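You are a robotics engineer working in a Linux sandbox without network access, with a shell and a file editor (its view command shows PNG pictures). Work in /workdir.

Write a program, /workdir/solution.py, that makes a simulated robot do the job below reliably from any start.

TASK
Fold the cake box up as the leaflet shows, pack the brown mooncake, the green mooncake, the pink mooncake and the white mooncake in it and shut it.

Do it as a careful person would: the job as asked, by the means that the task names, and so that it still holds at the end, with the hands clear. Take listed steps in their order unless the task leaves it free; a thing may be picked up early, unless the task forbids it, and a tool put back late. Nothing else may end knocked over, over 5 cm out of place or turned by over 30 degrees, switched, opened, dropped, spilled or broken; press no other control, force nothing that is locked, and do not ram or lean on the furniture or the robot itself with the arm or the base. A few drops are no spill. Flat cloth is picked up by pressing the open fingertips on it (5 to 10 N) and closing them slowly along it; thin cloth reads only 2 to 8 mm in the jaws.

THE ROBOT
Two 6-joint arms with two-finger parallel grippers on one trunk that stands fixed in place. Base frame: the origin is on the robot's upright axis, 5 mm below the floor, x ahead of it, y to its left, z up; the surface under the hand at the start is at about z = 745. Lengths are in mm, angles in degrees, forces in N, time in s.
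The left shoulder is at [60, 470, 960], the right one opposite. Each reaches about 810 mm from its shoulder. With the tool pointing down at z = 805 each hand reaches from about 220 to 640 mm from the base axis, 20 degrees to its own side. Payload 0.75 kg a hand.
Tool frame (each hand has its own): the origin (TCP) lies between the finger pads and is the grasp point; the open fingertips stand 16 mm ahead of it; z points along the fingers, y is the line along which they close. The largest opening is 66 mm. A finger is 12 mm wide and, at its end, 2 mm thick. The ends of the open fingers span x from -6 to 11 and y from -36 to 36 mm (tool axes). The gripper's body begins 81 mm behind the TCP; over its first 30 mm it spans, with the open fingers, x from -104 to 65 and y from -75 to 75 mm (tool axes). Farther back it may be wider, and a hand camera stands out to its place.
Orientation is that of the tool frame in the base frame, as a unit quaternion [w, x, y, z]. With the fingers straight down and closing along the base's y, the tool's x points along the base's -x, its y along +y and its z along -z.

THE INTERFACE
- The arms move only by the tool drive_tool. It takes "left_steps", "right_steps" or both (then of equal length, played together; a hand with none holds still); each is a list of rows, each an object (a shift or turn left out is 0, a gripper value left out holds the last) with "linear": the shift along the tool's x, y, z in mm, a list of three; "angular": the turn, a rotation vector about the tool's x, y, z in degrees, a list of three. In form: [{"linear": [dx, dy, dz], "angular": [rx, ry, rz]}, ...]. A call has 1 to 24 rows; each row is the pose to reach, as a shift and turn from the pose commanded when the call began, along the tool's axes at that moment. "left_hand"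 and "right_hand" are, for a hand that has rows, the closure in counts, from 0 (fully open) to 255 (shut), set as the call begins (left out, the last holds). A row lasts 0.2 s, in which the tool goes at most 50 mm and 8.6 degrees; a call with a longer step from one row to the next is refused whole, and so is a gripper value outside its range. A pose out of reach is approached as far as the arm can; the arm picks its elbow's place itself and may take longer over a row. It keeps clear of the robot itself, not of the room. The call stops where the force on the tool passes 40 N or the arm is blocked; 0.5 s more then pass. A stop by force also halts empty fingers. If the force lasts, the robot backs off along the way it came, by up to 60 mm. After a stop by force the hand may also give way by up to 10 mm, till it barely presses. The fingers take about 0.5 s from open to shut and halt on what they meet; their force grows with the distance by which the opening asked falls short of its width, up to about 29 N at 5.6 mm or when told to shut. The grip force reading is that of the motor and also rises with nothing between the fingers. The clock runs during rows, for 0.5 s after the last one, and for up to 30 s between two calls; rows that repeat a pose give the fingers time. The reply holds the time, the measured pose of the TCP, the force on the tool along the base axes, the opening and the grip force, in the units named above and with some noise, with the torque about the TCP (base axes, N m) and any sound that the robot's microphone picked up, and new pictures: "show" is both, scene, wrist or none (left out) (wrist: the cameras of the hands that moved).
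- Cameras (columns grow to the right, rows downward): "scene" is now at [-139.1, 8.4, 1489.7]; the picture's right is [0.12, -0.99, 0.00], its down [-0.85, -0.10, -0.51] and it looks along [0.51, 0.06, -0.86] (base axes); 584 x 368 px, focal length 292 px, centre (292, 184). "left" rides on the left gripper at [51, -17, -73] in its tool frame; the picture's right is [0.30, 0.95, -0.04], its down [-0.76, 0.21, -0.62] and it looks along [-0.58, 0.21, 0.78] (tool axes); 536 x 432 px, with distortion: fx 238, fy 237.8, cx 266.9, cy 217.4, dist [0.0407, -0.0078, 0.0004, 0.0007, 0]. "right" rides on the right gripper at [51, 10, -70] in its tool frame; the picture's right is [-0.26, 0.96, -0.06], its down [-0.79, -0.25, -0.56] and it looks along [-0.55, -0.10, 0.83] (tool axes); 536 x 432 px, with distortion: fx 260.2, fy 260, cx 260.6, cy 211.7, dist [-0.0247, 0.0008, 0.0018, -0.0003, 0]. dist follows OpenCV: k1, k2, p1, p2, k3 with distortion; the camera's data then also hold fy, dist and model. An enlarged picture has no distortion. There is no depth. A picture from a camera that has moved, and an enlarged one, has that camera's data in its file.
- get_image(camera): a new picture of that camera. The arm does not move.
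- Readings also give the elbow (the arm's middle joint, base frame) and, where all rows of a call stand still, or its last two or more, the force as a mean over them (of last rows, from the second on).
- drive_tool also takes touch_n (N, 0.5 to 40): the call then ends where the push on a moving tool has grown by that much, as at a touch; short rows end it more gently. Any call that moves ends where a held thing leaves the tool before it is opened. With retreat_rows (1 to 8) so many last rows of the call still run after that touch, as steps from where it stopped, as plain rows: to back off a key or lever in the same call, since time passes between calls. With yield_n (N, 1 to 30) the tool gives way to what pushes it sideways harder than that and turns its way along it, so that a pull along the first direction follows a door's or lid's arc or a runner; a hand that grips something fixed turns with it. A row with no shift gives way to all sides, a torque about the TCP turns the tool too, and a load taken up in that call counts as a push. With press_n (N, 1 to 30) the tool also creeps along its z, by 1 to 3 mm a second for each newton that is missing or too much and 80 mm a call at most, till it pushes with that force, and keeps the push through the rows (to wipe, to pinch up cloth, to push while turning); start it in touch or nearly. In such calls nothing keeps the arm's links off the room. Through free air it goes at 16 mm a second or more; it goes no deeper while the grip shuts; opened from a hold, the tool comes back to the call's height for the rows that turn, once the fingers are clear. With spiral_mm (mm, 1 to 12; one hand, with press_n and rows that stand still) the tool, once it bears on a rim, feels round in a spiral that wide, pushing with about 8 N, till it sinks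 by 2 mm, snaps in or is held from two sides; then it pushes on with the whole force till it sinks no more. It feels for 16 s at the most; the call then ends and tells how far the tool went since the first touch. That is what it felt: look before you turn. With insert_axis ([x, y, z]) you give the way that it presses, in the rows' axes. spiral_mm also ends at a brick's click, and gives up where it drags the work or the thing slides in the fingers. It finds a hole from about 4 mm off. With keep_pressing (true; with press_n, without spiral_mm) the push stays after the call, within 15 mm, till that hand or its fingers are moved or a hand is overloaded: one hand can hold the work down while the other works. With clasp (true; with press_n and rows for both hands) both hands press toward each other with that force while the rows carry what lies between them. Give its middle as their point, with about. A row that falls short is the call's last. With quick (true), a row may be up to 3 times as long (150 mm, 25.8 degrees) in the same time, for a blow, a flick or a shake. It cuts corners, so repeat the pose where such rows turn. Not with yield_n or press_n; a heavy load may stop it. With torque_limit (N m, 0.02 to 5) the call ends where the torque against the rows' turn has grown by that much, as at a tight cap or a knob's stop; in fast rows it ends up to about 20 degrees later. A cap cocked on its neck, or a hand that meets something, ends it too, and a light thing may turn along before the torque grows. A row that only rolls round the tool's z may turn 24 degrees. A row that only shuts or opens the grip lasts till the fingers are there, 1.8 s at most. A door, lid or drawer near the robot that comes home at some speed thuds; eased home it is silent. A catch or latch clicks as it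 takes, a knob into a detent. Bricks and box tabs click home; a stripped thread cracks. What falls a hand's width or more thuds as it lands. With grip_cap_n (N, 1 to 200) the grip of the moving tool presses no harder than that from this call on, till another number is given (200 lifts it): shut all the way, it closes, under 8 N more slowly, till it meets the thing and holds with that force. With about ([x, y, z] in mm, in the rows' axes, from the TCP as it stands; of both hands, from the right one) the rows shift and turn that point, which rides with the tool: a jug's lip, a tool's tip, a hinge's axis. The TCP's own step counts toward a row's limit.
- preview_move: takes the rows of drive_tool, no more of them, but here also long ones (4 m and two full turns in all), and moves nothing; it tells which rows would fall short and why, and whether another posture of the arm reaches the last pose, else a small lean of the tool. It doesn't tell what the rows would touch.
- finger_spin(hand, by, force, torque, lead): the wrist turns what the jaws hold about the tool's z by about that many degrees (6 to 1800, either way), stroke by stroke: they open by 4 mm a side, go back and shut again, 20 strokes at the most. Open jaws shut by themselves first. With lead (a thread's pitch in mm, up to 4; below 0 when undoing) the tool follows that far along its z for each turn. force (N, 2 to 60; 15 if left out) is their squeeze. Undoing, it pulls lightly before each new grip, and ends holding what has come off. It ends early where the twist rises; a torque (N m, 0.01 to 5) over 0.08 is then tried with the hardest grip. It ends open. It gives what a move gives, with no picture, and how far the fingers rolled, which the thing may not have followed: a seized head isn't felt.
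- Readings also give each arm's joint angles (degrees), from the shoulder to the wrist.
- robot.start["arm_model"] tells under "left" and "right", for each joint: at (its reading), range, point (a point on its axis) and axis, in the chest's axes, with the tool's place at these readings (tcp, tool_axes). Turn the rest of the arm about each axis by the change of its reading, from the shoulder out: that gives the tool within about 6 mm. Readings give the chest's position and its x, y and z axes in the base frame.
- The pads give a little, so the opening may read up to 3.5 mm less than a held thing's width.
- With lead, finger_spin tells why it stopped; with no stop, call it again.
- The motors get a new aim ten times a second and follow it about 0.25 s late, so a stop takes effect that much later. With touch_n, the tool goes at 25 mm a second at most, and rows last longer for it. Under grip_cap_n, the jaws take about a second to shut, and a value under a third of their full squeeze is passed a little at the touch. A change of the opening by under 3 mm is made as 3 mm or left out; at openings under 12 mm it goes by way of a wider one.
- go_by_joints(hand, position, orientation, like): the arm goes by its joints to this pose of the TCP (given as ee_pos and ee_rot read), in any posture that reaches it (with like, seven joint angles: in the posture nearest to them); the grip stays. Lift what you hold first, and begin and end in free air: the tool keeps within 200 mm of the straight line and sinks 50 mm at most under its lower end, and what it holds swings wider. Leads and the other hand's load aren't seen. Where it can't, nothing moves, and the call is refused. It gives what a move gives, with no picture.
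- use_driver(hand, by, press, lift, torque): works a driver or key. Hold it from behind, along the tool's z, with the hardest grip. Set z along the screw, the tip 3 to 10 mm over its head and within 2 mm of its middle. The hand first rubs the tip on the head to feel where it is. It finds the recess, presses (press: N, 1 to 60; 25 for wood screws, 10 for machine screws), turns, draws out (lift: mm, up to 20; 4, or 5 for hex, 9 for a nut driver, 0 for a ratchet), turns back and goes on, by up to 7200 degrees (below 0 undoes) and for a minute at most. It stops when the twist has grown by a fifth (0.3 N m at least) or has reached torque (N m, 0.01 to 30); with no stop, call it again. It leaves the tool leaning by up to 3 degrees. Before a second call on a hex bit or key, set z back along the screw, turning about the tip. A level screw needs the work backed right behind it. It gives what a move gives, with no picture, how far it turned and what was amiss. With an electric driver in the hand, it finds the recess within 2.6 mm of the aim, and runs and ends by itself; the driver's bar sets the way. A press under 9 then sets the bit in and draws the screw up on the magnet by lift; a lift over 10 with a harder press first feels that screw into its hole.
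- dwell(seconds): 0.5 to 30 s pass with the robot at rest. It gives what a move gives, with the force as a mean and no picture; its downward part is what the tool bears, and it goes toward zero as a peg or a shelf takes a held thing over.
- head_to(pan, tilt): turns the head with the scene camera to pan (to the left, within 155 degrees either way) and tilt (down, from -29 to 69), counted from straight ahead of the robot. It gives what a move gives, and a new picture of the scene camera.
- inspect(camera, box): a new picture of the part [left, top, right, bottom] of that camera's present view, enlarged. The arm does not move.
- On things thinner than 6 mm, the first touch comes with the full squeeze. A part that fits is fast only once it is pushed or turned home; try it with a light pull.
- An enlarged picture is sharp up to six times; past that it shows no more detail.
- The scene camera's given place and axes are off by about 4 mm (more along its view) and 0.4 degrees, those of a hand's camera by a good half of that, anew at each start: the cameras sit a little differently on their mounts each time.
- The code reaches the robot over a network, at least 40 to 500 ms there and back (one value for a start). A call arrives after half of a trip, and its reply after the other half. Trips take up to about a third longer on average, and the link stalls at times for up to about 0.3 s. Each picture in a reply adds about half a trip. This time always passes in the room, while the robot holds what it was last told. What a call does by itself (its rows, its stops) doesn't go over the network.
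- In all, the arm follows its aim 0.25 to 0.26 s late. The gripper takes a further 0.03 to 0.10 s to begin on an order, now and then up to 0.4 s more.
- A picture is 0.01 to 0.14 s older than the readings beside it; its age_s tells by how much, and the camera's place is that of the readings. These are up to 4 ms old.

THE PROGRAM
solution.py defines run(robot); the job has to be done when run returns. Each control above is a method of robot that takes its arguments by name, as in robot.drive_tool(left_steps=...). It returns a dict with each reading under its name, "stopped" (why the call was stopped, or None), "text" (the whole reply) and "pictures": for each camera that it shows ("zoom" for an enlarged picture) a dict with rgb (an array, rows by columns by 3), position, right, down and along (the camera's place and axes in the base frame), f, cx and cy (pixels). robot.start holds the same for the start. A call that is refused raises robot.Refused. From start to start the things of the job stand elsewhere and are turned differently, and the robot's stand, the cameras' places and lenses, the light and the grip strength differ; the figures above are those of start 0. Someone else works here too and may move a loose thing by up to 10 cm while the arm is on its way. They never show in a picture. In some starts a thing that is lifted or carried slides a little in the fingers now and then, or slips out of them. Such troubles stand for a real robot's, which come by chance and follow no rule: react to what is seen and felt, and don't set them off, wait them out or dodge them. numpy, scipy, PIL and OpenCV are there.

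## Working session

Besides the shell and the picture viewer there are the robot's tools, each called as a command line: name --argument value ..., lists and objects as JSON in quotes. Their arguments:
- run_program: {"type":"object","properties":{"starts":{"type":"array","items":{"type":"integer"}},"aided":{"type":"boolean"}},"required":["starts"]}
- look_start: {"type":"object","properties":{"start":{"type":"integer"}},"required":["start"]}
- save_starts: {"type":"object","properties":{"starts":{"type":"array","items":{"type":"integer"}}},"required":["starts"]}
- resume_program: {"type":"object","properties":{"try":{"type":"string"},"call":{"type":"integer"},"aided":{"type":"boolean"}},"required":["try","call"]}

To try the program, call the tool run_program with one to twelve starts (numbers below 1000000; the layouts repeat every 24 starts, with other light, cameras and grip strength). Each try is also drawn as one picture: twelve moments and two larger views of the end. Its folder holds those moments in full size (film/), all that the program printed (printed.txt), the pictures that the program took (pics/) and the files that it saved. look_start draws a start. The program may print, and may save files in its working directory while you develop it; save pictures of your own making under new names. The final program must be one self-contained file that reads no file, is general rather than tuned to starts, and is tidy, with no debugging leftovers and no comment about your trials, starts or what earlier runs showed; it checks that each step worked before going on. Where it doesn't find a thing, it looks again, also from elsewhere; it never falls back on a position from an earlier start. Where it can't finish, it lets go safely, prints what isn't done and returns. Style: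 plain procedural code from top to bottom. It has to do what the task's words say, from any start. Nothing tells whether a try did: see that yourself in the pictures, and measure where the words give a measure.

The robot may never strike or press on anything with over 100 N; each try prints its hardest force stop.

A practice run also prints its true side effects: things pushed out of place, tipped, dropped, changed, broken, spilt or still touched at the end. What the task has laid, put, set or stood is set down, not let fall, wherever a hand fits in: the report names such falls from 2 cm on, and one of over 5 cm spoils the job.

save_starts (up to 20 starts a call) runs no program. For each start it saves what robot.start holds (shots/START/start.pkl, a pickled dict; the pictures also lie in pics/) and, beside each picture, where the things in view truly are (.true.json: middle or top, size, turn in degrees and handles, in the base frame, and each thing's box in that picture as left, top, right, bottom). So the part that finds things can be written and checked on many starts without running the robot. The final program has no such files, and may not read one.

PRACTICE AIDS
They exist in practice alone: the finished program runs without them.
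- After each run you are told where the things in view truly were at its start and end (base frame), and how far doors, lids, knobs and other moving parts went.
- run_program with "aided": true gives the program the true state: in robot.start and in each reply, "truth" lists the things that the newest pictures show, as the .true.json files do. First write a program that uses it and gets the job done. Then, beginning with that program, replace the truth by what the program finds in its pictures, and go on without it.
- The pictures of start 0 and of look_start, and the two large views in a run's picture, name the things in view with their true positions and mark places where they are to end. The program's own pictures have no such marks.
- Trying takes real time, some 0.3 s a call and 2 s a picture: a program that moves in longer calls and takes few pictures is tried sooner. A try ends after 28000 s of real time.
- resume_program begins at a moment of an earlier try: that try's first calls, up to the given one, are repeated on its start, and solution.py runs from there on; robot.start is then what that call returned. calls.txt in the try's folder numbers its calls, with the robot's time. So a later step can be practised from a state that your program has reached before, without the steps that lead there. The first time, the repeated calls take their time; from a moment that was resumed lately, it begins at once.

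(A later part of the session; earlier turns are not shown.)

```bash
cd /workdir && cat src/c_vision.py src/d_look.py
```

```text
# ---------------------------------------------------------------- seeing the box

def stated_pose(picture):
    u, _, vt = np.linalg.svd(np.stack([picture["right"], picture["down"], picture["along"]], 1))
    return pose(u @ vt, picture["position"])


def pixels(picture, C, points):
    """Where points lie in a picture taken from the camera pose C."""
    d = (np.asarray(points, float) - C[:3, 3]) @ C[:3, :3]
    z = np.maximum(d[..., 2], 1)
    x, y = d[..., 0] / z, d[..., 1] / z
    if picture.get("dist") is not None:
        k1, k2, p1, p2, k3 = picture["dist"]
        r = np.minimum(x * x + y * y, 3.5)
        g = 1 + r * (k1 + r * (k2 + r * k3))
        x, y = x * g + 2 * p1 * x * y + p2 * (r + 2 * x * x), y * g + p1 * (r + 2 * y * y) + 2 * p2 * x * y
    uv = [picture["cx"] - .5 + picture["f"] * x, picture["cy"] - .5 + picture.get("fy", picture["f"]) * y]
    return np.clip(np.stack(uv, -1), -5000, 5000)


def sample(image, uv):
    return cv2.remap(image.astype(np.float32), uv.astype(np.float32), None, cv2.INTER_LINEAR)


def blur(image, sigma):
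    return cv2.GaussianBlur(image, (0, 0), sigma)


def disc(radius):
    return cv2.getStructuringElement(cv2.MORPH_ELLIPSE, (2 * radius + 1, 2 * radius + 1))


def redness(picture):
    """How much each pixel looks like the card (0 to 1), and where the dark robot is not in the way."""
    red, green = (blur(picture["rgb"][..., k].astype(np.float32) + 1, .7) for k in (0, 1))
    table = green >= np.percentile(green, 80)
    red, green = red / np.median(red[table]), green / np.median(green[table])
    card = np.clip((1 - green / red) / .58, 0, 1)
    dark = cv2.erode(np.float32(blur(red, 1) < np.where(blur(card, 1) < .5, .4, .12)), disc(2))
    return card * (1 - dark), 1 - cv2.dilate(dark, disc(5))


def draw_box(picture, C, angles):
    """The redness and the shade that a camera at C, in the box frame, would see of the box at these fold angles."""
    height, width = picture["rgb"].shape[:2]
    nearness = np.zeros((2 * height, 2 * width), np.float32)
    image = np.dstack([nearness, nearness])
    f, centre = 2 * picture["f"], 2 * np.array([picture["cx"], picture["cy"]]) - .5
    for name, faces in FACES.items():
        T = inv(C) @ folded(name, angles)
        for corners, normal, value in faces:
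            p, n = at(T, corners), T[:3, :3] @ normal
            if n @ p[0] > -10:
                continue
            uv = centre + f * p[:, :2] / p[:, 2:]
            u0, v0 = np.maximum(uv.min(0), 0).astype(int)
            u1, v1 = np.minimum(uv.max(0) + 2, nearness.shape[::-1]).astype(int)
            if u1 <= u0 or v1 <= v0:
                continue
            face = np.zeros((v1 - v0, u1 - u0), np.uint8)
            cv2.fillPoly(face, [np.round((uv - (u0, v0)) * 16).astype(np.int32)], 1, shift=4)
            n = n / (n @ p[0])
            near = np.add.outer(np.float32(n[1] * (np.arange(v0, v1) - centre[1]) / f + n[2]),
                                np.float32(n[0] * (np.arange(u0, u1) - centre[0]) / f)) * face
            shade = value * min(.4 - .4 * C[2, :3] @ n, .55)
            image[v0:v1, u0:u1][near > nearness[v0:v1, u0:u1]] = value, shade
            np.maximum(nearness[v0:v1, u0:u1], near, out=nearness[v0:v1, u0:u1])
    return cv2.resize(image, (width, height), interpolation=cv2.INTER_AREA)


def fit_box(picture, C, hidden, B, angles, search):
    """Fits the box's place and fold angles to a scene picture; search maps panels to the range of angles to try.

    Returns the pose, the angles and the share of the box's area that the fit leaves unexplained.
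    """
    card, clear = redness(picture)[0], np.float32(~hidden)
    card = np.minimum(card / np.median(np.r_[card[card > .5], 1]), 1)
    red = blur(picture["rgb"][..., 0].astype(np.float32), .7)
    shade = .8 * card * np.clip(1 - red / np.percentile(np.r_[red[card > .7], 255], 75), 0, 1)
    seen, names = np.float32(np.dstack([card, shade])), list(search)
    x = np.array([B[0, 3], B[1, 3], heading(B)] + [angles[name] for name in names], float)
    steps = np.array([1, 1, .3] + [.5 if name in ("back wall", "lid") else 1.5 for name in names])

    def drawn(x):
        return draw_box(picture, inv(level(x[0], x[1], B[2, 3], x[2])) @ C, {**angles, **dict(zip(names, x[3:]))})

    def misfit(x, scale):
        d = (drawn(x) - seen) * clear[..., None]
        return blur(cv2.resize(d, None, fx=1 / scale, fy=1 / scale, interpolation=cv2.INTER_AREA), 1).ravel()

    def refine(x, count, scale):
        d = np.diag(steps * scale * .7)[:count]
        J = np.stack([misfit(x + e, scale) - misfit(x - e, scale) for e in d]) / 2
        H = J @ J.T + .3 / scale * np.eye(count)
        for _ in range(4):
            x = x - np.clip(np.linalg.solve(H, J @ misfit(x, scale)), -2, 2) @ d
        return x

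    for scale in (16, 6, 2):
        for name, (low, high) in search.items():
            alone = np.r_[0, 0, 0, [other == name for other in names]]
            beyond = np.r_[0, 0, 0, [other in search and PANELS[other]["parent"] == name for other in names]]
            for change in np.unique([alone, alone - beyond], axis=0)[::-1]:
                tried = [x + (angle - x @ alone) * change for angle in np.linspace(low, high, int(high - low) // 4 + 2)]
                x = min(tried, key=lambda x: np.sum(misfit(x, 1) ** 2))
        x = refine(x, 3, scale)
    for scale in (2, 1):
        x = refine(x, len(x), scale)
    box = drawn(x)[..., 0] * clear
    unexplained = np.sum((np.abs(box - card) > .5) * cv2.dilate(box, disc(8)) * clear) / (box.sum() + 1)
    return level(x[0], x[1], B[2, 3], x[2]), {**angles, **dict(zip(names, x[3:]))}, unexplained


def fit_camera(picture, C, angles, reach):
    """Fits a camera's pose in the box frame to the edges of the panels that lie flat, searched within reach pixels.

    Returns the pose and the weights of its errors, or None if too few edges are seen.
    """
    points = [(a + (b - a) * u, n) for name in PANELS if np.allclose(folded(name, angles), np.eye(4))
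              for a, b, n in panel_edges(name) for u in np.arange(2, np.linalg.norm(b - a) - 1, 4) / np.linalg.norm(b - a)]
    points, normals = np.array([(p, n) for p, n in points if not on_blank(p + 5 * n)]).transpose(1, 0, 2)
    card, clear = redness(picture)
    layers = np.dstack([picture["rgb"][..., 0].astype(float) - picture["rgb"][..., 1], card, clear])
    v = np.zeros(6)
    for width in np.r_[np.geomspace(reach, 3, 7), 3]:
        uv = pixels(picture, C @ twist(v), points)
        along = pixels(picture, C @ twist(v), points + np.cross(Z, normals)) - uv
        along /= np.linalg.norm(along, axis=1, keepdims=True) + 1e-9
        across = along[:, ::-1] * (-1, 1)
        t = np.arange(-width - 3, width + 3.1, .5)
        line = uv[:, None] + t[:, None] * across[:, None]
        tone, red, free = sum(sample(layers, line + k * along[:, None]) for k in (-1, 0, 1)).transpose(2, 0, 1) / 3
        t, drop = t[6:-6], tone[:, 4:-8] - tone[:, 8:-4]
        score = drop * (red[:, :-12] > .6) * (red[:, 12:] < .45) * (free[:, :-12] + free[:, 12:] > 1.99)
        score *= 1 - .5 * np.abs(t) / width
        k, i = np.arange(len(uv)), np.clip(score.argmax(1), 1, len(t) - 2)
        before, peak, after = drop[k, i - 1], drop[k, i], drop[k, i + 1]
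        offset = t[i] + .25 * np.clip((before - after) / np.minimum(before - 2 * peak + after, -1e-3), -2, 2)
        found = score[k, i] > 8
        if found.sum() < 25:
            return None
        edge = (uv + offset[:, None] * across)[found]
        prior = np.diag([15.] * 3 + [4.] * 3) ** 2
        for _ in range(4):
            r = [np.sum((pixels(picture, C @ twist(v + e), points[found]) - edge) * across[found], 1)
                 for e in np.eye(7, 6) * .01]
            J, r = (r[:6] - r[6]) / .01, r[6]
            weight = 1 / (1 + (5 * r / width) ** 2) * (3 / width) ** 2
            H = (J * weight) @ J.T + inv(prior)
            v = v - np.linalg.solve(H, J @ (weight * r) + inv(prior) @ v)
    if np.median(np.abs(r)) > .6:
        return None
    play = np.diag([.3] * 3 + [.1] * 3) * (picture.get("dist") is not None)
    return C @ twist(v), np.linalg.cholesky(inv(inv(H) + play ** 2)).T


def zoom(points):
    """An enlarged scene picture that holds these points of the base frame."""
    uv = pixels(S["scene"], stated_pose(S["scene"]), points)
    size = np.array(S["scene"]["rgb"].shape[1::-1])
    half = size * np.clip(np.max(np.ptp(uv, axis=0) / size), 1 / 6, 1) / 2
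    middle = np.clip((uv.min(0) + uv.max(0)) / 2, half, size - half)
    box = np.r_[middle - half, middle + half].round().astype(int).tolist()
    return S["robot"].inspect(camera="scene", box=box)["pictures"]["zoom"]


def camera(name, q, errors):
    """The true pose of the scene camera, or of a hand's camera at the joint readings q."""
    if name == "scene":
        return S["mount"][name] @ twist(errors[name])
    return true_pose(name, q, errors[name]) @ S["mount"][name] @ twist(errors[name][12:])


def box_points(angles):
    """Points along the edges of all panels, in the box frame."""
    return np.vstack([at(folded(name, angles), np.vstack([np.linspace(a, b, 6) for a, b, _ in panel_edges(name)]))
                      for name in PANELS])


def plane(xs, ys, z):
    return np.stack([*np.meshgrid(xs, ys), np.full((len(ys), len(xs)), z)], -1)


def locate(picture, C, angles):
    """Finds roughly where the box lies, folded at these angles, in a whole scene picture; tells whether it did."""
    card, clear = redness(picture)
    middle, eye = S["box"][:3, 3], C[:3, 3]
    points = plane(np.arange(-100, 1100, 6), np.arange(-800, 1000, 6), middle[2])
    evidence = sample((card - .5) * clear, pixels(picture, C, points))
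    matches = []
    for turn in heading(S["box"]) + (np.arange(-45, 46, 3) if any(angles.values()) else np.arange(-180, 180, 3)):
        shape = np.zeros((111, 111), np.float32)
        for name, faces in FACES.items():
            rays = at(level(*middle, turn) @ folded(name, angles), faces[-1][0]) - eye
            outline = eye + rays * (middle[2] - eye[2]) / rays[:, 2:] - middle
            cv2.fillPoly(shape, [np.int32(outline[:, :2] / 6 + 55.5)], 1)
        _, score, _, (i, j) = cv2.minMaxLoc(cv2.filter2D(evidence, -1, shape / shape.sum()))
        matches.append((score, *points[j, i], turn))
    if max(matches)[0] > .25:
        S["box"] = level(*max(matches)[1:])
    return max(matches)[0] > .25


def hiding(picture, C):
    """Where the robot and the cakes may hide the box in a scene picture; near the robot, all that is dark may."""
    links = []
    for hand in HANDS:
        T, elbow, wrist = forward(hand, read_joints(hand))
        links.extend(np.linspace([shoulder(hand), elbow, wrist], [elbow, wrist, at(T, -110 * Z)], 12).reshape(-1, 3))

    def covered(balls):
        mask = np.zeros(picture["rgb"].shape[:2], np.uint8)
        for p, radius in balls:
            size = radius * picture["f"] / max(at(inv(C), p)[2], 100)
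            cv2.circle(mask, pixels(picture, C, p).astype(int), int(size), 1, -1)
        return mask > 0
    behind_chest = [((100, y, S["box"][2, 3]), 140) for y in range(-600, 900, 30)]
    near = covered([(p, 150) for p in links] + behind_chest) & (redness(picture)[1] == 0)
    return near | covered([(p, 42) for p in links] + [(p - 10 * Z, 32) for p in S["cakes"].values()])


def look(search=None):
    """Measures where the box is and how it is folded; search maps panels to the range their angle may be in.

    If that doesn't explain the picture, the box is sought on the whole table, and then at any fold angles.
    """
    search, C = search or {}, camera("scene", None, S["errors"])
    expected = S["angles"] | {name: np.mean(span) for name, span in search.items()}
    anyhow = {name: (-24, 112) for name in expected if expected[name]}
    for spans in (search, search, search, anyhow | search, search | anyhow):
        picture = zoom(at(S["box"], 1.15 * np.r_[box_points(expected), [[110, 0, 60], [-110, 0, 0]]]))
        B, angles, S["misfit"] = fit_box(picture, C, hiding(picture, C), S["box"], expected, spans)
        moved = apart(B, S["box"])[0]
        if S["misfit"] < .12 and moved < 30:
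            S["box"], S["angles"] = B, angles
            return picture
        if S["misfit"] < .12:
            S["box"] = B
        else:
            locate(S["robot"].get_image(camera="scene")["pictures"]["scene"], C, expected)
    raise RuntimeError("the box doesn't look as it should")


def find_blank():
    """Turns the head till it sees the flat blank."""
    for pan, tilt in ((10, 52), (25, 52), (-10, 52)):
        S["reply"] = S["robot"].head_to(pan=pan, tilt=tilt)
        S["scene"] = S["reply"]["pictures"]["scene"]
        S["mount"]["scene"] = stated_pose(S["scene"])
        if locate(S["scene"], S["mount"]["scene"], S["angles"]):
            return
    raise RuntimeError("the flat blank isn't to be seen")


# ---------------------------------------------------------------- calibration

# Likely errors of an arm (joints, stand, camera) and of the scene camera.
ARM_ERRORS = [1.2, .6, .6, 3, 2, 3] + [5, 2.5, 2, .25, .25, .01] + [2, 2, 3.5, .25, .25, .25]
SCENE_ERRORS = [4, 4, 7, .4, .4, .4]


def viewpoints(hand, count):
    """Varied poses above the blank, in the base frame, from which the hand's camera sees it."""
    chance = np.random.default_rng(len(S["views"]))
    eye = inv(TIP) @ S["mount"][hand]
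    middle, poses = at(S["box"], [0, 60 * SIDE[hand] - 40, 0]), []
    for k in range(20000):
        R = rot([*chance.normal(size=2), 0], chance.uniform(0, 35)) @ tool(-50 * SIDE[hand], 10, chance.uniform(-160, 160))
        sight = R @ eye[:3, 2]
        p = middle + chance.normal(size=3) * (50, 50, 0) - sight * chance.uniform(180, 320 + .03 * k) - R @ eye[:3, 3]
        clear = p[2] > S["box"][2, 3] + 70 and 300 < p[0] < S["box"][0, 3] + 60
        if clear and sight[2] < -.45 and reachable(hand, pose(R, p)):
            poses.append(pose(R, p))
        if len(poses) == count:
            break
    return sorted(poses, key=lambda T: joints_for(hand, T @ inv(TIP))[5])


def calibrate(reach):
    """Shows the flat blank to all three cameras, and fits their errors and the arms' to all views so far."""
    views, places = S["views"], S["places"]
    pictures = [("scene", None, look())]
    for hand in HANDS:
        rise(hand, 100)
        for T in viewpoints(hand, 10):
            swing(hand, inv(S["box"]) @ T, gap=66, rest=1, show="wrist")
            pictures.append((hand, read_joints(hand), S["reply"]["pictures"][hand]))
        park(hand)
        if not places:
            mounts = [untwist(inv(S["mount"][hand]) @ inv(forward(hand, q)[0]) @ stated_pose(picture))
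                      for name, q, picture in pictures if name == hand]
            S["mount"][hand] = S["mount"][hand] @ twist(np.mean(mounts, 0))
    before = S["box"]
    pictures.append(("scene", None, look()))
    if apart(before, S["box"])[0] > 4:
        return False
    for name, q, picture in pictures:
        if name != "scene":
            q = (q + joints_for(name, stated_pose(picture) @ inv(S["mount"][name]))) / 2
        fit = fit_camera(picture, inv(S["box"]) @ camera(name, q, S["errors"]), S["angles"], reach)
        fit = fit and fit_camera(picture, fit[0], S["angles"], 4)
        if fit:
            views.append((name, q, len(places), *fit))
    places.append([*S["box"][:2, 3], heading(S["box"])])
    spread = np.array(2 * ARM_ERRORS + SCENE_ERRORS)

    def unpack(x):
        boxes = [level(u, v, x[42], turn) for u, v, turn in x[43:].reshape(-1, 3)]
        return {"left": x[:18], "right": x[18:36], "scene": x[36:42]}, boxes

    def misses(x):
        errors, boxes = unpack(x)
        return np.concatenate([x[:42] / spread] + [weights @ untwist(inv(boxes[k] @ C) @ camera(name, q, errors))
                                                   for name, q, k, C, weights in views])

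    guess = np.r_[S["errors"]["left"], S["errors"]["right"], S["errors"]["scene"], S["box"][2, 3], np.ravel(places)]
    S["errors"], boxes = unpack(least_squares(misses, guess, loss="soft_l1", x_scale="jac", ftol=1e-5).x)
    S["box"] = boxes[-1]
    return all(sum(view[0] == name for view in views) >= least for name, least in (("left", 6), ("right", 6), ("scene", 1)))


# ---------------------------------------------------------------- seeing the table and the cakes

# The cakes' colours, as the logarithms of red over green and blue over green against the table's.
CAKES = {"brown": (.75, -.6), "green": (-.2, -.55), "pink": (.45, .1), "white": (.03, -.03)}
CAKE_TOP = 23
TABLE_X, TABLE_Y = np.arange(150, 850, 2), np.arange(-560, 700, 2)


def directions(image, grain):
    """The doubled direction of an image's edges, as two layers, where they stand out from the grain."""
    ways = np.atleast_3d((np.gradient(image, axis=1) + 1j * np.gradient(image, axis=0)) ** 2).mean(2)
    return np.float32(np.dstack([ways.real, ways.imag]) / (abs(ways)[..., None] + grain ** 2) + .01)


def match(image, pattern):
    return cv2.matchTemplate(image, pattern, cv2.TM_CCORR_NORMED)


def flower(radius, turn):
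    """The pattern pressed into a mooncake's top, at a pixel a millimetre: its dark lines, and their directions."""
    k = (np.arange(-22, 23) + 1j * np.arange(-22, 23)[:, None]) / radius
    rings = [(0, .76), (0, .14)] + [(.43 * np.exp(1j * np.radians(turn + a)), .2) for a in range(0, 360, 60)]
    near = np.array([np.exp(-(abs(k - c) - r) ** 2 * radius ** 2 / 2.7) for c, r in rings], np.float32)
    ways = sum(line * np.exp(2j * np.angle(k - c)) for line, (c, _) in zip(near, rings))
    lines, ways = -near.max(0), np.float32(np.dstack([ways.real, ways.imag]))
    return lines - blur(lines, 2), ways - blur(ways, 4)


FLOWERS = [flower(radius, turn) for radius in (22.5, 24, 25.5, 27) for turn in range(0, 60, 10)]


def find_flowers(picture, C, low, high):
    """The mooncakes' tops between two corners in the base frame, as pairs of a score and a point."""
    points = plane(np.arange(low[0], high[0], .5), np.arange(low[1], high[1], .5), S["box"][2, 3] + CAKE_TOP)
    grey = np.log(picture["rgb"].mean(2) + 20)
    grey, fine = cv2.split(blur(sample(np.dstack([grey, grey - blur(grey, 2.5)]), pixels(picture, C, points)), .6))
    lines = np.tanh((blur(grey, 1) - blur(grey, 4)) / .06)[::2, ::2] + np.float32(.01)
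    ways = blur(directions(fine, .005), 1.6)[::2, ::2]
    # Close up, in the hand's shadow, the pattern shows as relief more than as dark lines.
    relief = .4 if picture.get("dist") is None else .75
    score = np.pad(np.max([(1 - relief) * match(lines, a) + relief * match(ways, b) for a, b in FLOWERS], 0), 22)
    found = []
    while score.max() > .26:
        _, best, _, (i, j) = cv2.minMaxLoc(score)
        found.append((best, points[2 * j, 2 * i]))
        cv2.circle(score, (i, j), 40, 0, -1)
    return found


def map_table(pictures, C):
    """Finds the bare part of the table, and its outline, in scene pictures; returns the tones against the table's."""
    points = plane(TABLE_X, TABLE_Y, S["box"][2, 3] - CARD)
    top = np.zeros(points.shape[:2] + (5,), np.float32)
    for picture in pictures:
        uv = pixels(picture, C, points)
        seen = sample(np.ones(picture["rgb"].shape[:2]), uv) > .999
        top[seen] = np.dstack([sample(blur(picture["rgb"].astype(np.float32), .7), uv),
                               sample(np.dstack(redness(picture)), uv)])[seen]
    tone = blur(np.log(top[..., :3] + 20), 1)
    smooth = np.linalg.norm(np.gradient(tone, axis=(0, 1)), axis=0).max(2) < .022
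    count, patches = cv2.connectedComponents(cv2.erode(np.uint8(smooth & (top[..., 3] < .4)), disc(8)))
    beside = (np.linalg.norm(points - S["box"][:3, 3], axis=2) < 330) & (top[..., 4] > .5) & (patches > 0)
    beside &= np.ptp(tone - np.median(tone[beside], 0), axis=2) < .12
    S["bare"] = cv2.dilate(np.uint8(np.bincount(patches[beside], minlength=count)[patches] > 1500), disc(8))
    S["table"] = hull(np.r_[S["table"], points[S["bare"] > 0, :2]])
    return tone - np.median(tone[S["bare"] > 0], 0)


def add_cakes(cakes, picture, C):
    """Adds a picture's cakes to a list of scores, points and colours; keeps the four best that lie apart."""
    tone = np.dstack([np.log(picture["rgb"] + 20.), np.ones(picture["rgb"].shape[:2])])
    points = plane(TABLE_X, TABLE_Y, S["box"][2, 3])
    table = sample(tone, pixels(picture, C, points))
    seen = (S["bare"] > 0) & (table[..., 3] > .999)
    if not seen.any():
        return cakes
    for score, p in find_flowers(picture, C, points[seen].min(0) - 60, points[seen].max(0) + 60):
        top = sample(tone, pixels(picture, C, p + plane(np.arange(-12, 13), np.arange(-12, 13), 0)))
        red, green, blue, unseen = top.mean((0, 1)) - np.median(table[seen], 0)
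        if inside(S["table"], p) > -30 and unseen > -.001:
            cakes.append((score, p, np.array([red - green, blue - green])))
    best = []
    for cake in sorted(cakes, key=lambda cake: -cake[0]):
        if all(np.linalg.norm(cake[1] - other[1]) > 38 for other in best):
            best.append(cake)
    return best[:4]


def cake_pattern(picture, C, p, normal, radius):
    """The doubled directions of the edges around p in a picture, if a cake's top faces along normal there."""
    spokes = np.array([rot(normal, a) @ unit(np.cross(normal, [.1, .2, 1])) for a in range(0, 360, 10)])
    rings = [p + radius * (size * spokes + height * normal) for size, height in ((.94, -.52), (.94, .3), (.76, .53))]
    base, neck, top = pixels(picture, C, rings) - pixels(picture, C, p) + 45.5
    sight = unit(C[:3, 3] - p)
    lines = [(a, b, .15, 2) for a, b, out in zip(base, neck, spokes) if out @ sight > .1]
    for curve in (hull(np.r_[base, neck, top]), top if normal @ sight > 0 else base):
        lines += [(a, b, 1, 1) for a, b in zip(curve, np.roll(curve, 1, 0))]
    pattern = np.zeros((91, 91, 2), np.float32)
    for a, b, weight, width in lines:
        turn = 2 * bearing(*np.float64(b - a))
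        cv2.line(pattern, np.int32(a), np.int32(b), (-weight * cos(turn), -weight * sin(turn)), width)
    return blur(pattern, 1.2)


def fit_cake(picture, C, p):
    """Fits a cake that lies on either face or on its rim near p; returns a score, its middle and its top's normal."""
    scale = np.linalg.norm(p - C[:3, 3]) / picture["f"]
    small = {key: picture[key] * scale for key in ("f", "cx", "cy")}
    ways = blur(directions(blur(np.log(np.float32(picture["rgb"]) + 60), 1), .008), .9 / scale)
    uv = pixels(small, C, p) + .5
    ways = sample(ways, (uv + plane(np.arange(-70, 71), np.arange(-70, 71), 0)[..., :2]) / scale - .5)
    fits = []
    for normal, radius in product([Z, -Z] + [rot(Z, a) @ X for a in range(0, 360, 12)], (22.5, 24, 25.5, 27)):
        _, score, _, where = cv2.minMaxLoc(match(ways, cake_pattern(small, C, p, normal, radius)))
        ray = C[:3, :3] @ np.r_[(uv + where - 25 - (small["cx"], small["cy"])) / small["f"], 1]
        z = S["box"][2, 3] - 2 + radius * (.97 - .44 * abs(normal[2]))
        fits.append((score, C[:3, 3] + ray * (z - C[2, 3]) / ray[2], normal))
    return max(fits, key=lambda fit: fit[0])


def seek_tumbled(name, tone, C):
    """Seeks a cake that shows no flower, or may have fallen, by a close look at each patch of its colour."""
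    unlike = np.linalg.norm(tone[..., ::2] - tone[..., 1:2] - CAKES[name], axis=2)
    like = np.exp(-(unlike / .22) ** 2) * (tone[..., 0] > -.7) * (1 - S["bare"])
    like = blur(like, 5) - .7 * blur(like, 16)
    points = plane(TABLE_X, TABLE_Y, S["box"][2, 3] - CARD)
    fits = []
    while like.max() > .12 and len(fits) < 10:
        _, _, _, (i, j) = cv2.minMaxLoc(like)
        cv2.circle(like, (i, j), 20, 0, -1)
        if inside(S["table"], points[j, i]) > 5:
            fits.append(fit_cake(zoom([points[j, i]]), C, points[j, i]))
    others = [p for other, p in S["cakes"].items() if other != name]
    fits = [fit for fit in fits if all(np.hypot(*(fit[1] - p)[:2]) > 25 for p in others)]
    score, p, normal = max(fits, key=lambda fit: fit[0], default=(0, Z, Z))
    if score > .36 and not (name in S["cakes"] and normal[2]):
        S["cakes"][name] = p
        if normal[2] < 1:
            S["tipped"][name] = normal


def name_cakes(cakes):
    unlike = [[np.linalg.norm(cake[2] - colour) for colour in CAKES.values()] for cake in cakes]
    return {list(CAKES)[j]: cakes[i][1] for i, j in zip(*linear_sum_assignment(np.reshape(unlike, (-1, 4))))}


def survey():
    """With the arms aside, finds the box, the table and the cakes; the hands' cameras seek those that are missing."""
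    park(*HANDS)
    look()
    C, z = camera("scene", None, S["errors"]), S["box"][2, 3]
    pictures = [zoom([(x, y, z) for x in (230, 780) for y in ys]) for ys in ((130, 650), (-440, 200))]
    tone = map_table(pictures, C)
    cakes = []
    for picture in pictures:
        cakes = add_cakes(cakes, picture, C)
    S["cakes"], S["tipped"] = name_cakes(cakes), {}
    for name in CAKES:
        if name not in S["cakes"] or name in S["loose"]:
            seek_tumbled(name, tone, C)
    for hand in reversed(HANDS):
        for x, y in ((500, 380), (500, 100), (330, 60), (330, 340)):
            if len(S["cakes"]) < len(CAKES):
                T = pose(tool(0, -10), [x, y * SIDE[hand], z + safe_height() + 20])
                swing(hand, inv(S["box"]) @ T, gap=66, rest=1, show="wrist")
                cakes = add_cakes(cakes, S["reply"]["pictures"][hand], camera(hand, read_joints(hand), S["errors"]))
                S["cakes"] = name_cakes(cakes) | S["cakes"]
        park(hand)


def hull(points):
    return cv2.convexHull(np.float32(points[:, :2]))[:, 0]


def inside(outline, p):
    """How far a point lies inside an outline; negative outside."""
    return cv2.pointPolygonTest(outline, (float(p[0]), float(p[1])), True)


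def table_edge(x, y, direction):
    """Where one leaves the table on going from a point in a direction."""
    p = np.array([x, y, 0.])
    while inside(S["table"], p) > 0:
        p += 2 * direction
    return p
```

```bash
cd /workdir && cat src/e_cakes.py
```

```text
# ---------------------------------------------------------------- handling the cakes

# Points on the open fingers and the camera, from the fingertips.
HAND = np.vstack([np.linspace((7 * u, 35 * v, 0), (24 * u, 57 * v, -56), 7) for u in (-1, 0, 1) for v in (-1, 1)]
                 + [(x, y, z) for x, z in ((30, -76), (62, -76), (-104, -105)) for y in (-25, 0, 25)])
GRIP_HEIGHT = 12
SLOTS = np.array([(33, 36, 0), (-33, 36, 0), (33, -24, 0), (-33, -24, 0)])


def cake_at(name):
    """The point on the table under a cake, in the box frame."""
    return np.r_[at(inv(S["box"]), S["cakes"][name])[:2], -CARD]


def other_tops(name):
    """The highest points of the other cakes, in the box frame."""
    return [cake_at(other) + (53 if other in S["tipped"] else 29) * Z for other in S["cakes"] if other != name]


def room(name, T):
    """How far a hand that holds this cake at a pose keeps from the other cakes, the table and the box's walls."""
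    points = at(T, HAND)
    gaps = [np.maximum(np.hypot(*(points - top)[:, :2].T) - 26, points[:, 2] - top[2]) for top in other_tops(name)]
    if S["angles"]["left side"]:
        from_walls = np.abs(np.max(np.abs(points[:, :2]) - (86.5, 74), axis=1))
        gaps.append(np.maximum(from_walls - 5, points[:, 2] - 52))
    return min(np.min(gaps + [points[:, 2] + 8]), 15)


def possible(hand, name, grips):
    return [T for T in grips if reachable(hand, S["box"] @ T) and room(name, T) > 2]


def table_grip(hand, name, p, tilt):
    """The roomiest reachable pose for holding this cake upright at a point, or None."""
    grips = [pose(tool(facing(hand, p) + turn, tilt), p + GRIP_HEIGHT * Z) for turn in range(-110, 111, 10)]
    return min(possible(hand, name, grips), key=lambda T: abs(readings_for(hand, T)[5]) / 30 - room(name, T),
               default=None)


def centred(hand, T):
    """Hovers over a cake till the hand's camera sees it lie still below; returns the grip, or None if it has gone."""
    for _ in range(4):
        move(hand, shift(50 * Z) @ T, rest=1, show="wrist")
        p = at(S["box"], T[:3, 3])
        C = camera(hand, read_joints(hand), S["errors"])
        found = find_flowers(S["reply"]["pictures"][hand], C, p - 42, p + 42)
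        if not found:
            break
        off = (at(inv(S["box"]), found[0][1]) - T[:3, 3]) * (1, 1, 0)
        T = shift(off) @ T
        if np.linalg.norm(off) < 4:
            return T
    return None


def low_way(hand, name, pick, put):
    """The poses from above one grip to above another, just high enough for the cake to clear what it passes."""
    things = np.vstack([box_points(S["angles"])] + other_tops(name))
    count, way = int(apart(pick, put)[0]) // 25 + 6, []
    for p, q in zip(np.linspace(pick[:3, 3], put[:3, 3], count),
                    np.linspace(readings_for(hand, pick), readings_for(hand, put), count)):
        below = things[np.hypot(*(things - p)[:, :2].T) < 80, 2].max(initial=10 * (name in S["tipped"]))
        R = (inv(S["box"]) @ true_pose(hand, q, S["errors"][hand]))[:3, :3]
        way.append(pose(R, p + (below + 18) * Z))
    return way


def carry(hand, name, pick, put):
    """Takes a cake gently and sets it down elsewhere; it counts as loose till it has been set down."""
    S["loose"].add(name)
    rise(hand)
    swing(hand, shift(90 * Z) @ pick, gap=66)
    pick = pick if name in S["tipped"] else centred(hand, pick)
    if pick is None:
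        return
    move(hand, shift(35 * Z) @ pick, pick, mm=10, rest=2)
    move(hand, gap=0, grip_cap_n=4, rest=3)
    if 38 < opening(hand) < 58:
        way = low_way(hand, name, pick, put)
        move(hand, way[0], mm=15, loaded=True)
        if opening(hand) > 38:
            move(hand, *way[1:], loaded=True)
            move(hand, shift(8 * Z) @ put, shift(4 * Z) @ put, put, mm=15, loaded=True)
        if opening(hand) > 38:
            S["loose"].discard(name)
    move(hand, gap=max(opening(hand), 45) + 9, rest=1)
    move(hand, here(hand) @ shift(-40 * Z), mm=15)


def spots_for(hand, name, tilt, lane):
    """The best bare spots off the lane for a cake, with their costs; those handy for the right hand come first."""
    def awkwardness(p):
        return max(span("right", p), 450) + 9 * max(span("right", p), 600)
    points = plane(TABLE_X, TABLE_Y, S["box"][2, 3] - CARD)[::7, ::7]
    spots = [(awkwardness(p) - awkwardness(S["cakes"][name]) + np.linalg.norm(p - S["cakes"][name]) / 2, p)
             for p in points[cv2.erode(S["bare"], disc(20), borderValue=0)[::7, ::7] > 0]
             if span(hand, p) < 572 + 200 * sin(min(tilt, 39)) and inside(lane, p) < -45
             and all(np.linalg.norm(p - other) > 85 for other in S["cakes"].values())]
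    return [(cost, at(inv(S["box"]), p)) for cost, p in sorted(spots, key=lambda spot: spot[0])[:80]]


def level_moves(hand, name, lane):
    """Costs and grips for moving an upright cake."""
    for tilt in (20, 28, 36, 44):
        pick = table_grip(hand, name, cake_at(name), tilt)
        for cost, p in [] if pick is None else spots_for(hand, name, tilt, lane):
            put = table_grip(hand, name, p, tilt)
            if put is not None:
                yield cost + 3 * tilt, pick, put
                break


def righting_moves(hand, name, lane):
    """Costs and grips for turning a tumbled cake's top upward as far as the wrist allows."""
    normal, middle = S["tipped"][name] @ S["box"][:3, :3], at(inv(S["box"]), S["cakes"][name])
    picks = []
    for azimuth, tilt, sign in product(range(0, 360, 10), (1, 15, 30, 45, 55), (1, -1)):
        z = tool(azimuth, tilt)[:, 2]
        y = sign * unit(np.cross(z, normal))
        if abs(y[2]) < .2:
            picks.append(pose(np.stack([np.cross(y, z), y, z], 1), middle + 4 * z + 3 * abs(normal[2]) * Z))
    picks = possible(hand, name, picks)
    for cost, p in spots_for(hand, name, 36, lane)[:40:10]:
        puts = possible(hand, name, [pose(tool(*angles), p + 10 * Z)
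                                     for angles in product(range(0, 360, 10), (15, 30, 42, 50), (0, 180))])
        for pick, put in product(picks, puts):
            up = put[2, :3] @ (normal @ pick[:3, :3])
            if up > normal[2] + .6:
                yield cost - 1000 * up, pick, shift(15 * np.sqrt(abs(1 - up * up)) * Z) @ put


def set_aside(names, lane):
    """Moves one of these cakes to a bare spot off the lane."""
    plans = [(cost, hand, name, pick, put) for name, hand in product(names, HANDS)
             for cost, pick, put in (righting_moves if name in S["tipped"] else level_moves)(hand, name, lane)]
    if not plans:
        raise RuntimeError(f"there is no way to move the {names[0]} mooncake")
    _, hand, name, pick, put = min(plans, key=lambda plan: plan[0])
    attempt([hand], carry, hand, name, pick, put)


def clear_lane(*stations):
    """Moves the cakes out of the box's way to these stations, and out of the hands' way there."""
    for _ in range(20):
        survey()
        way = [S["box"]] + [S["stations"][name] for name in stations]
        points = [at(between(A, B, u), box_points(S["angles"])) for A, B in zip(way, way[1:]) for u in (0, .5, 1)]
        if not S["angles"]["front wall"] > 85:
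            points.append(at(S["stations"]["middle"], [(-95, -335, 0), (95, -335, 0)]))
        lane = hull(np.vstack(points))
        names = [name for name, p in S["cakes"].items() if inside(lane, p) > -35]
        if not names:
            return
        set_aside(names, lane)
    raise RuntimeError("the mooncakes stay in the box's way")


def slots_taken(name):
    return np.linalg.norm(SLOTS - cake_at(name), axis=1) < 52


def packing_grips(name, slot):
    """The right hand's poses for taking this cake and for setting it in a slot, or None."""
    for tilt in () if name in S["tipped"] else (20, 25):
        pick, put = table_grip("right", name, cake_at(name), tilt), pose(tool(90, tilt), slot + GRIP_HEIGHT * Z)
        if pick is not None and reachable("right", S["box"] @ put):
            return pick, put
    return None


def packed(name):
    """Whether the cake is upright in the box and leaves room for the others; one that fell in is set down anew."""
    if name not in S["cakes"] or name in S["tipped"] or name in S["loose"] and packing_grips(name, SLOTS[0]):
        return False
    return np.all(np.abs(cake_at(name)[:2]) < (68, 56)) and slots_taken(name).sum() < 2


def gather_cakes():
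    """Moves the cakes that the right hand can't take for packing, or their neighbours."""
    for _ in range(16):
        survey()
        unpacked = {name: p for name, p in S["cakes"].items() if not packed(name)}
        awkward = [name for name in unpacked if not packing_grips(name, SLOTS[0])]
        if not awkward:
            return
        lane = hull(at(S["box"], 1.15 * box_points(S["angles"])))
        try:
            set_aside(awkward, lane)
        except RuntimeError:
            near = [name for name, p in S["cakes"].items() if np.linalg.norm(p - unpacked[awkward[0]]) < 130]
            set_aside(awkward[:1] + near, lane)
    raise RuntimeError("a mooncake stays out of reach")


def pack_cakes():
    for _ in range(20):
        gather_cakes()
        name = next((name for name in CAKES if not packed(name)), None)
        if name is None:
            return
        if name not in S["cakes"]:
            raise RuntimeError(f"the {name} mooncake isn't to be found")
        crowd = sum((slots_taken(other) for other in S["cakes"] if other != name), np.zeros(len(SLOTS)))
        if crowd.min():
            name = max(S["cakes"], key=lambda other: slots_taken(other).sum())
            crowd -= slots_taken(name)
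        grips = packing_grips(name, SLOTS[crowd.argmin()])
        if grips:
            attempt(["right"], carry, "right", name, *grips)
    raise RuntimeError(f"the {name} mooncake doesn't get into the box")
```

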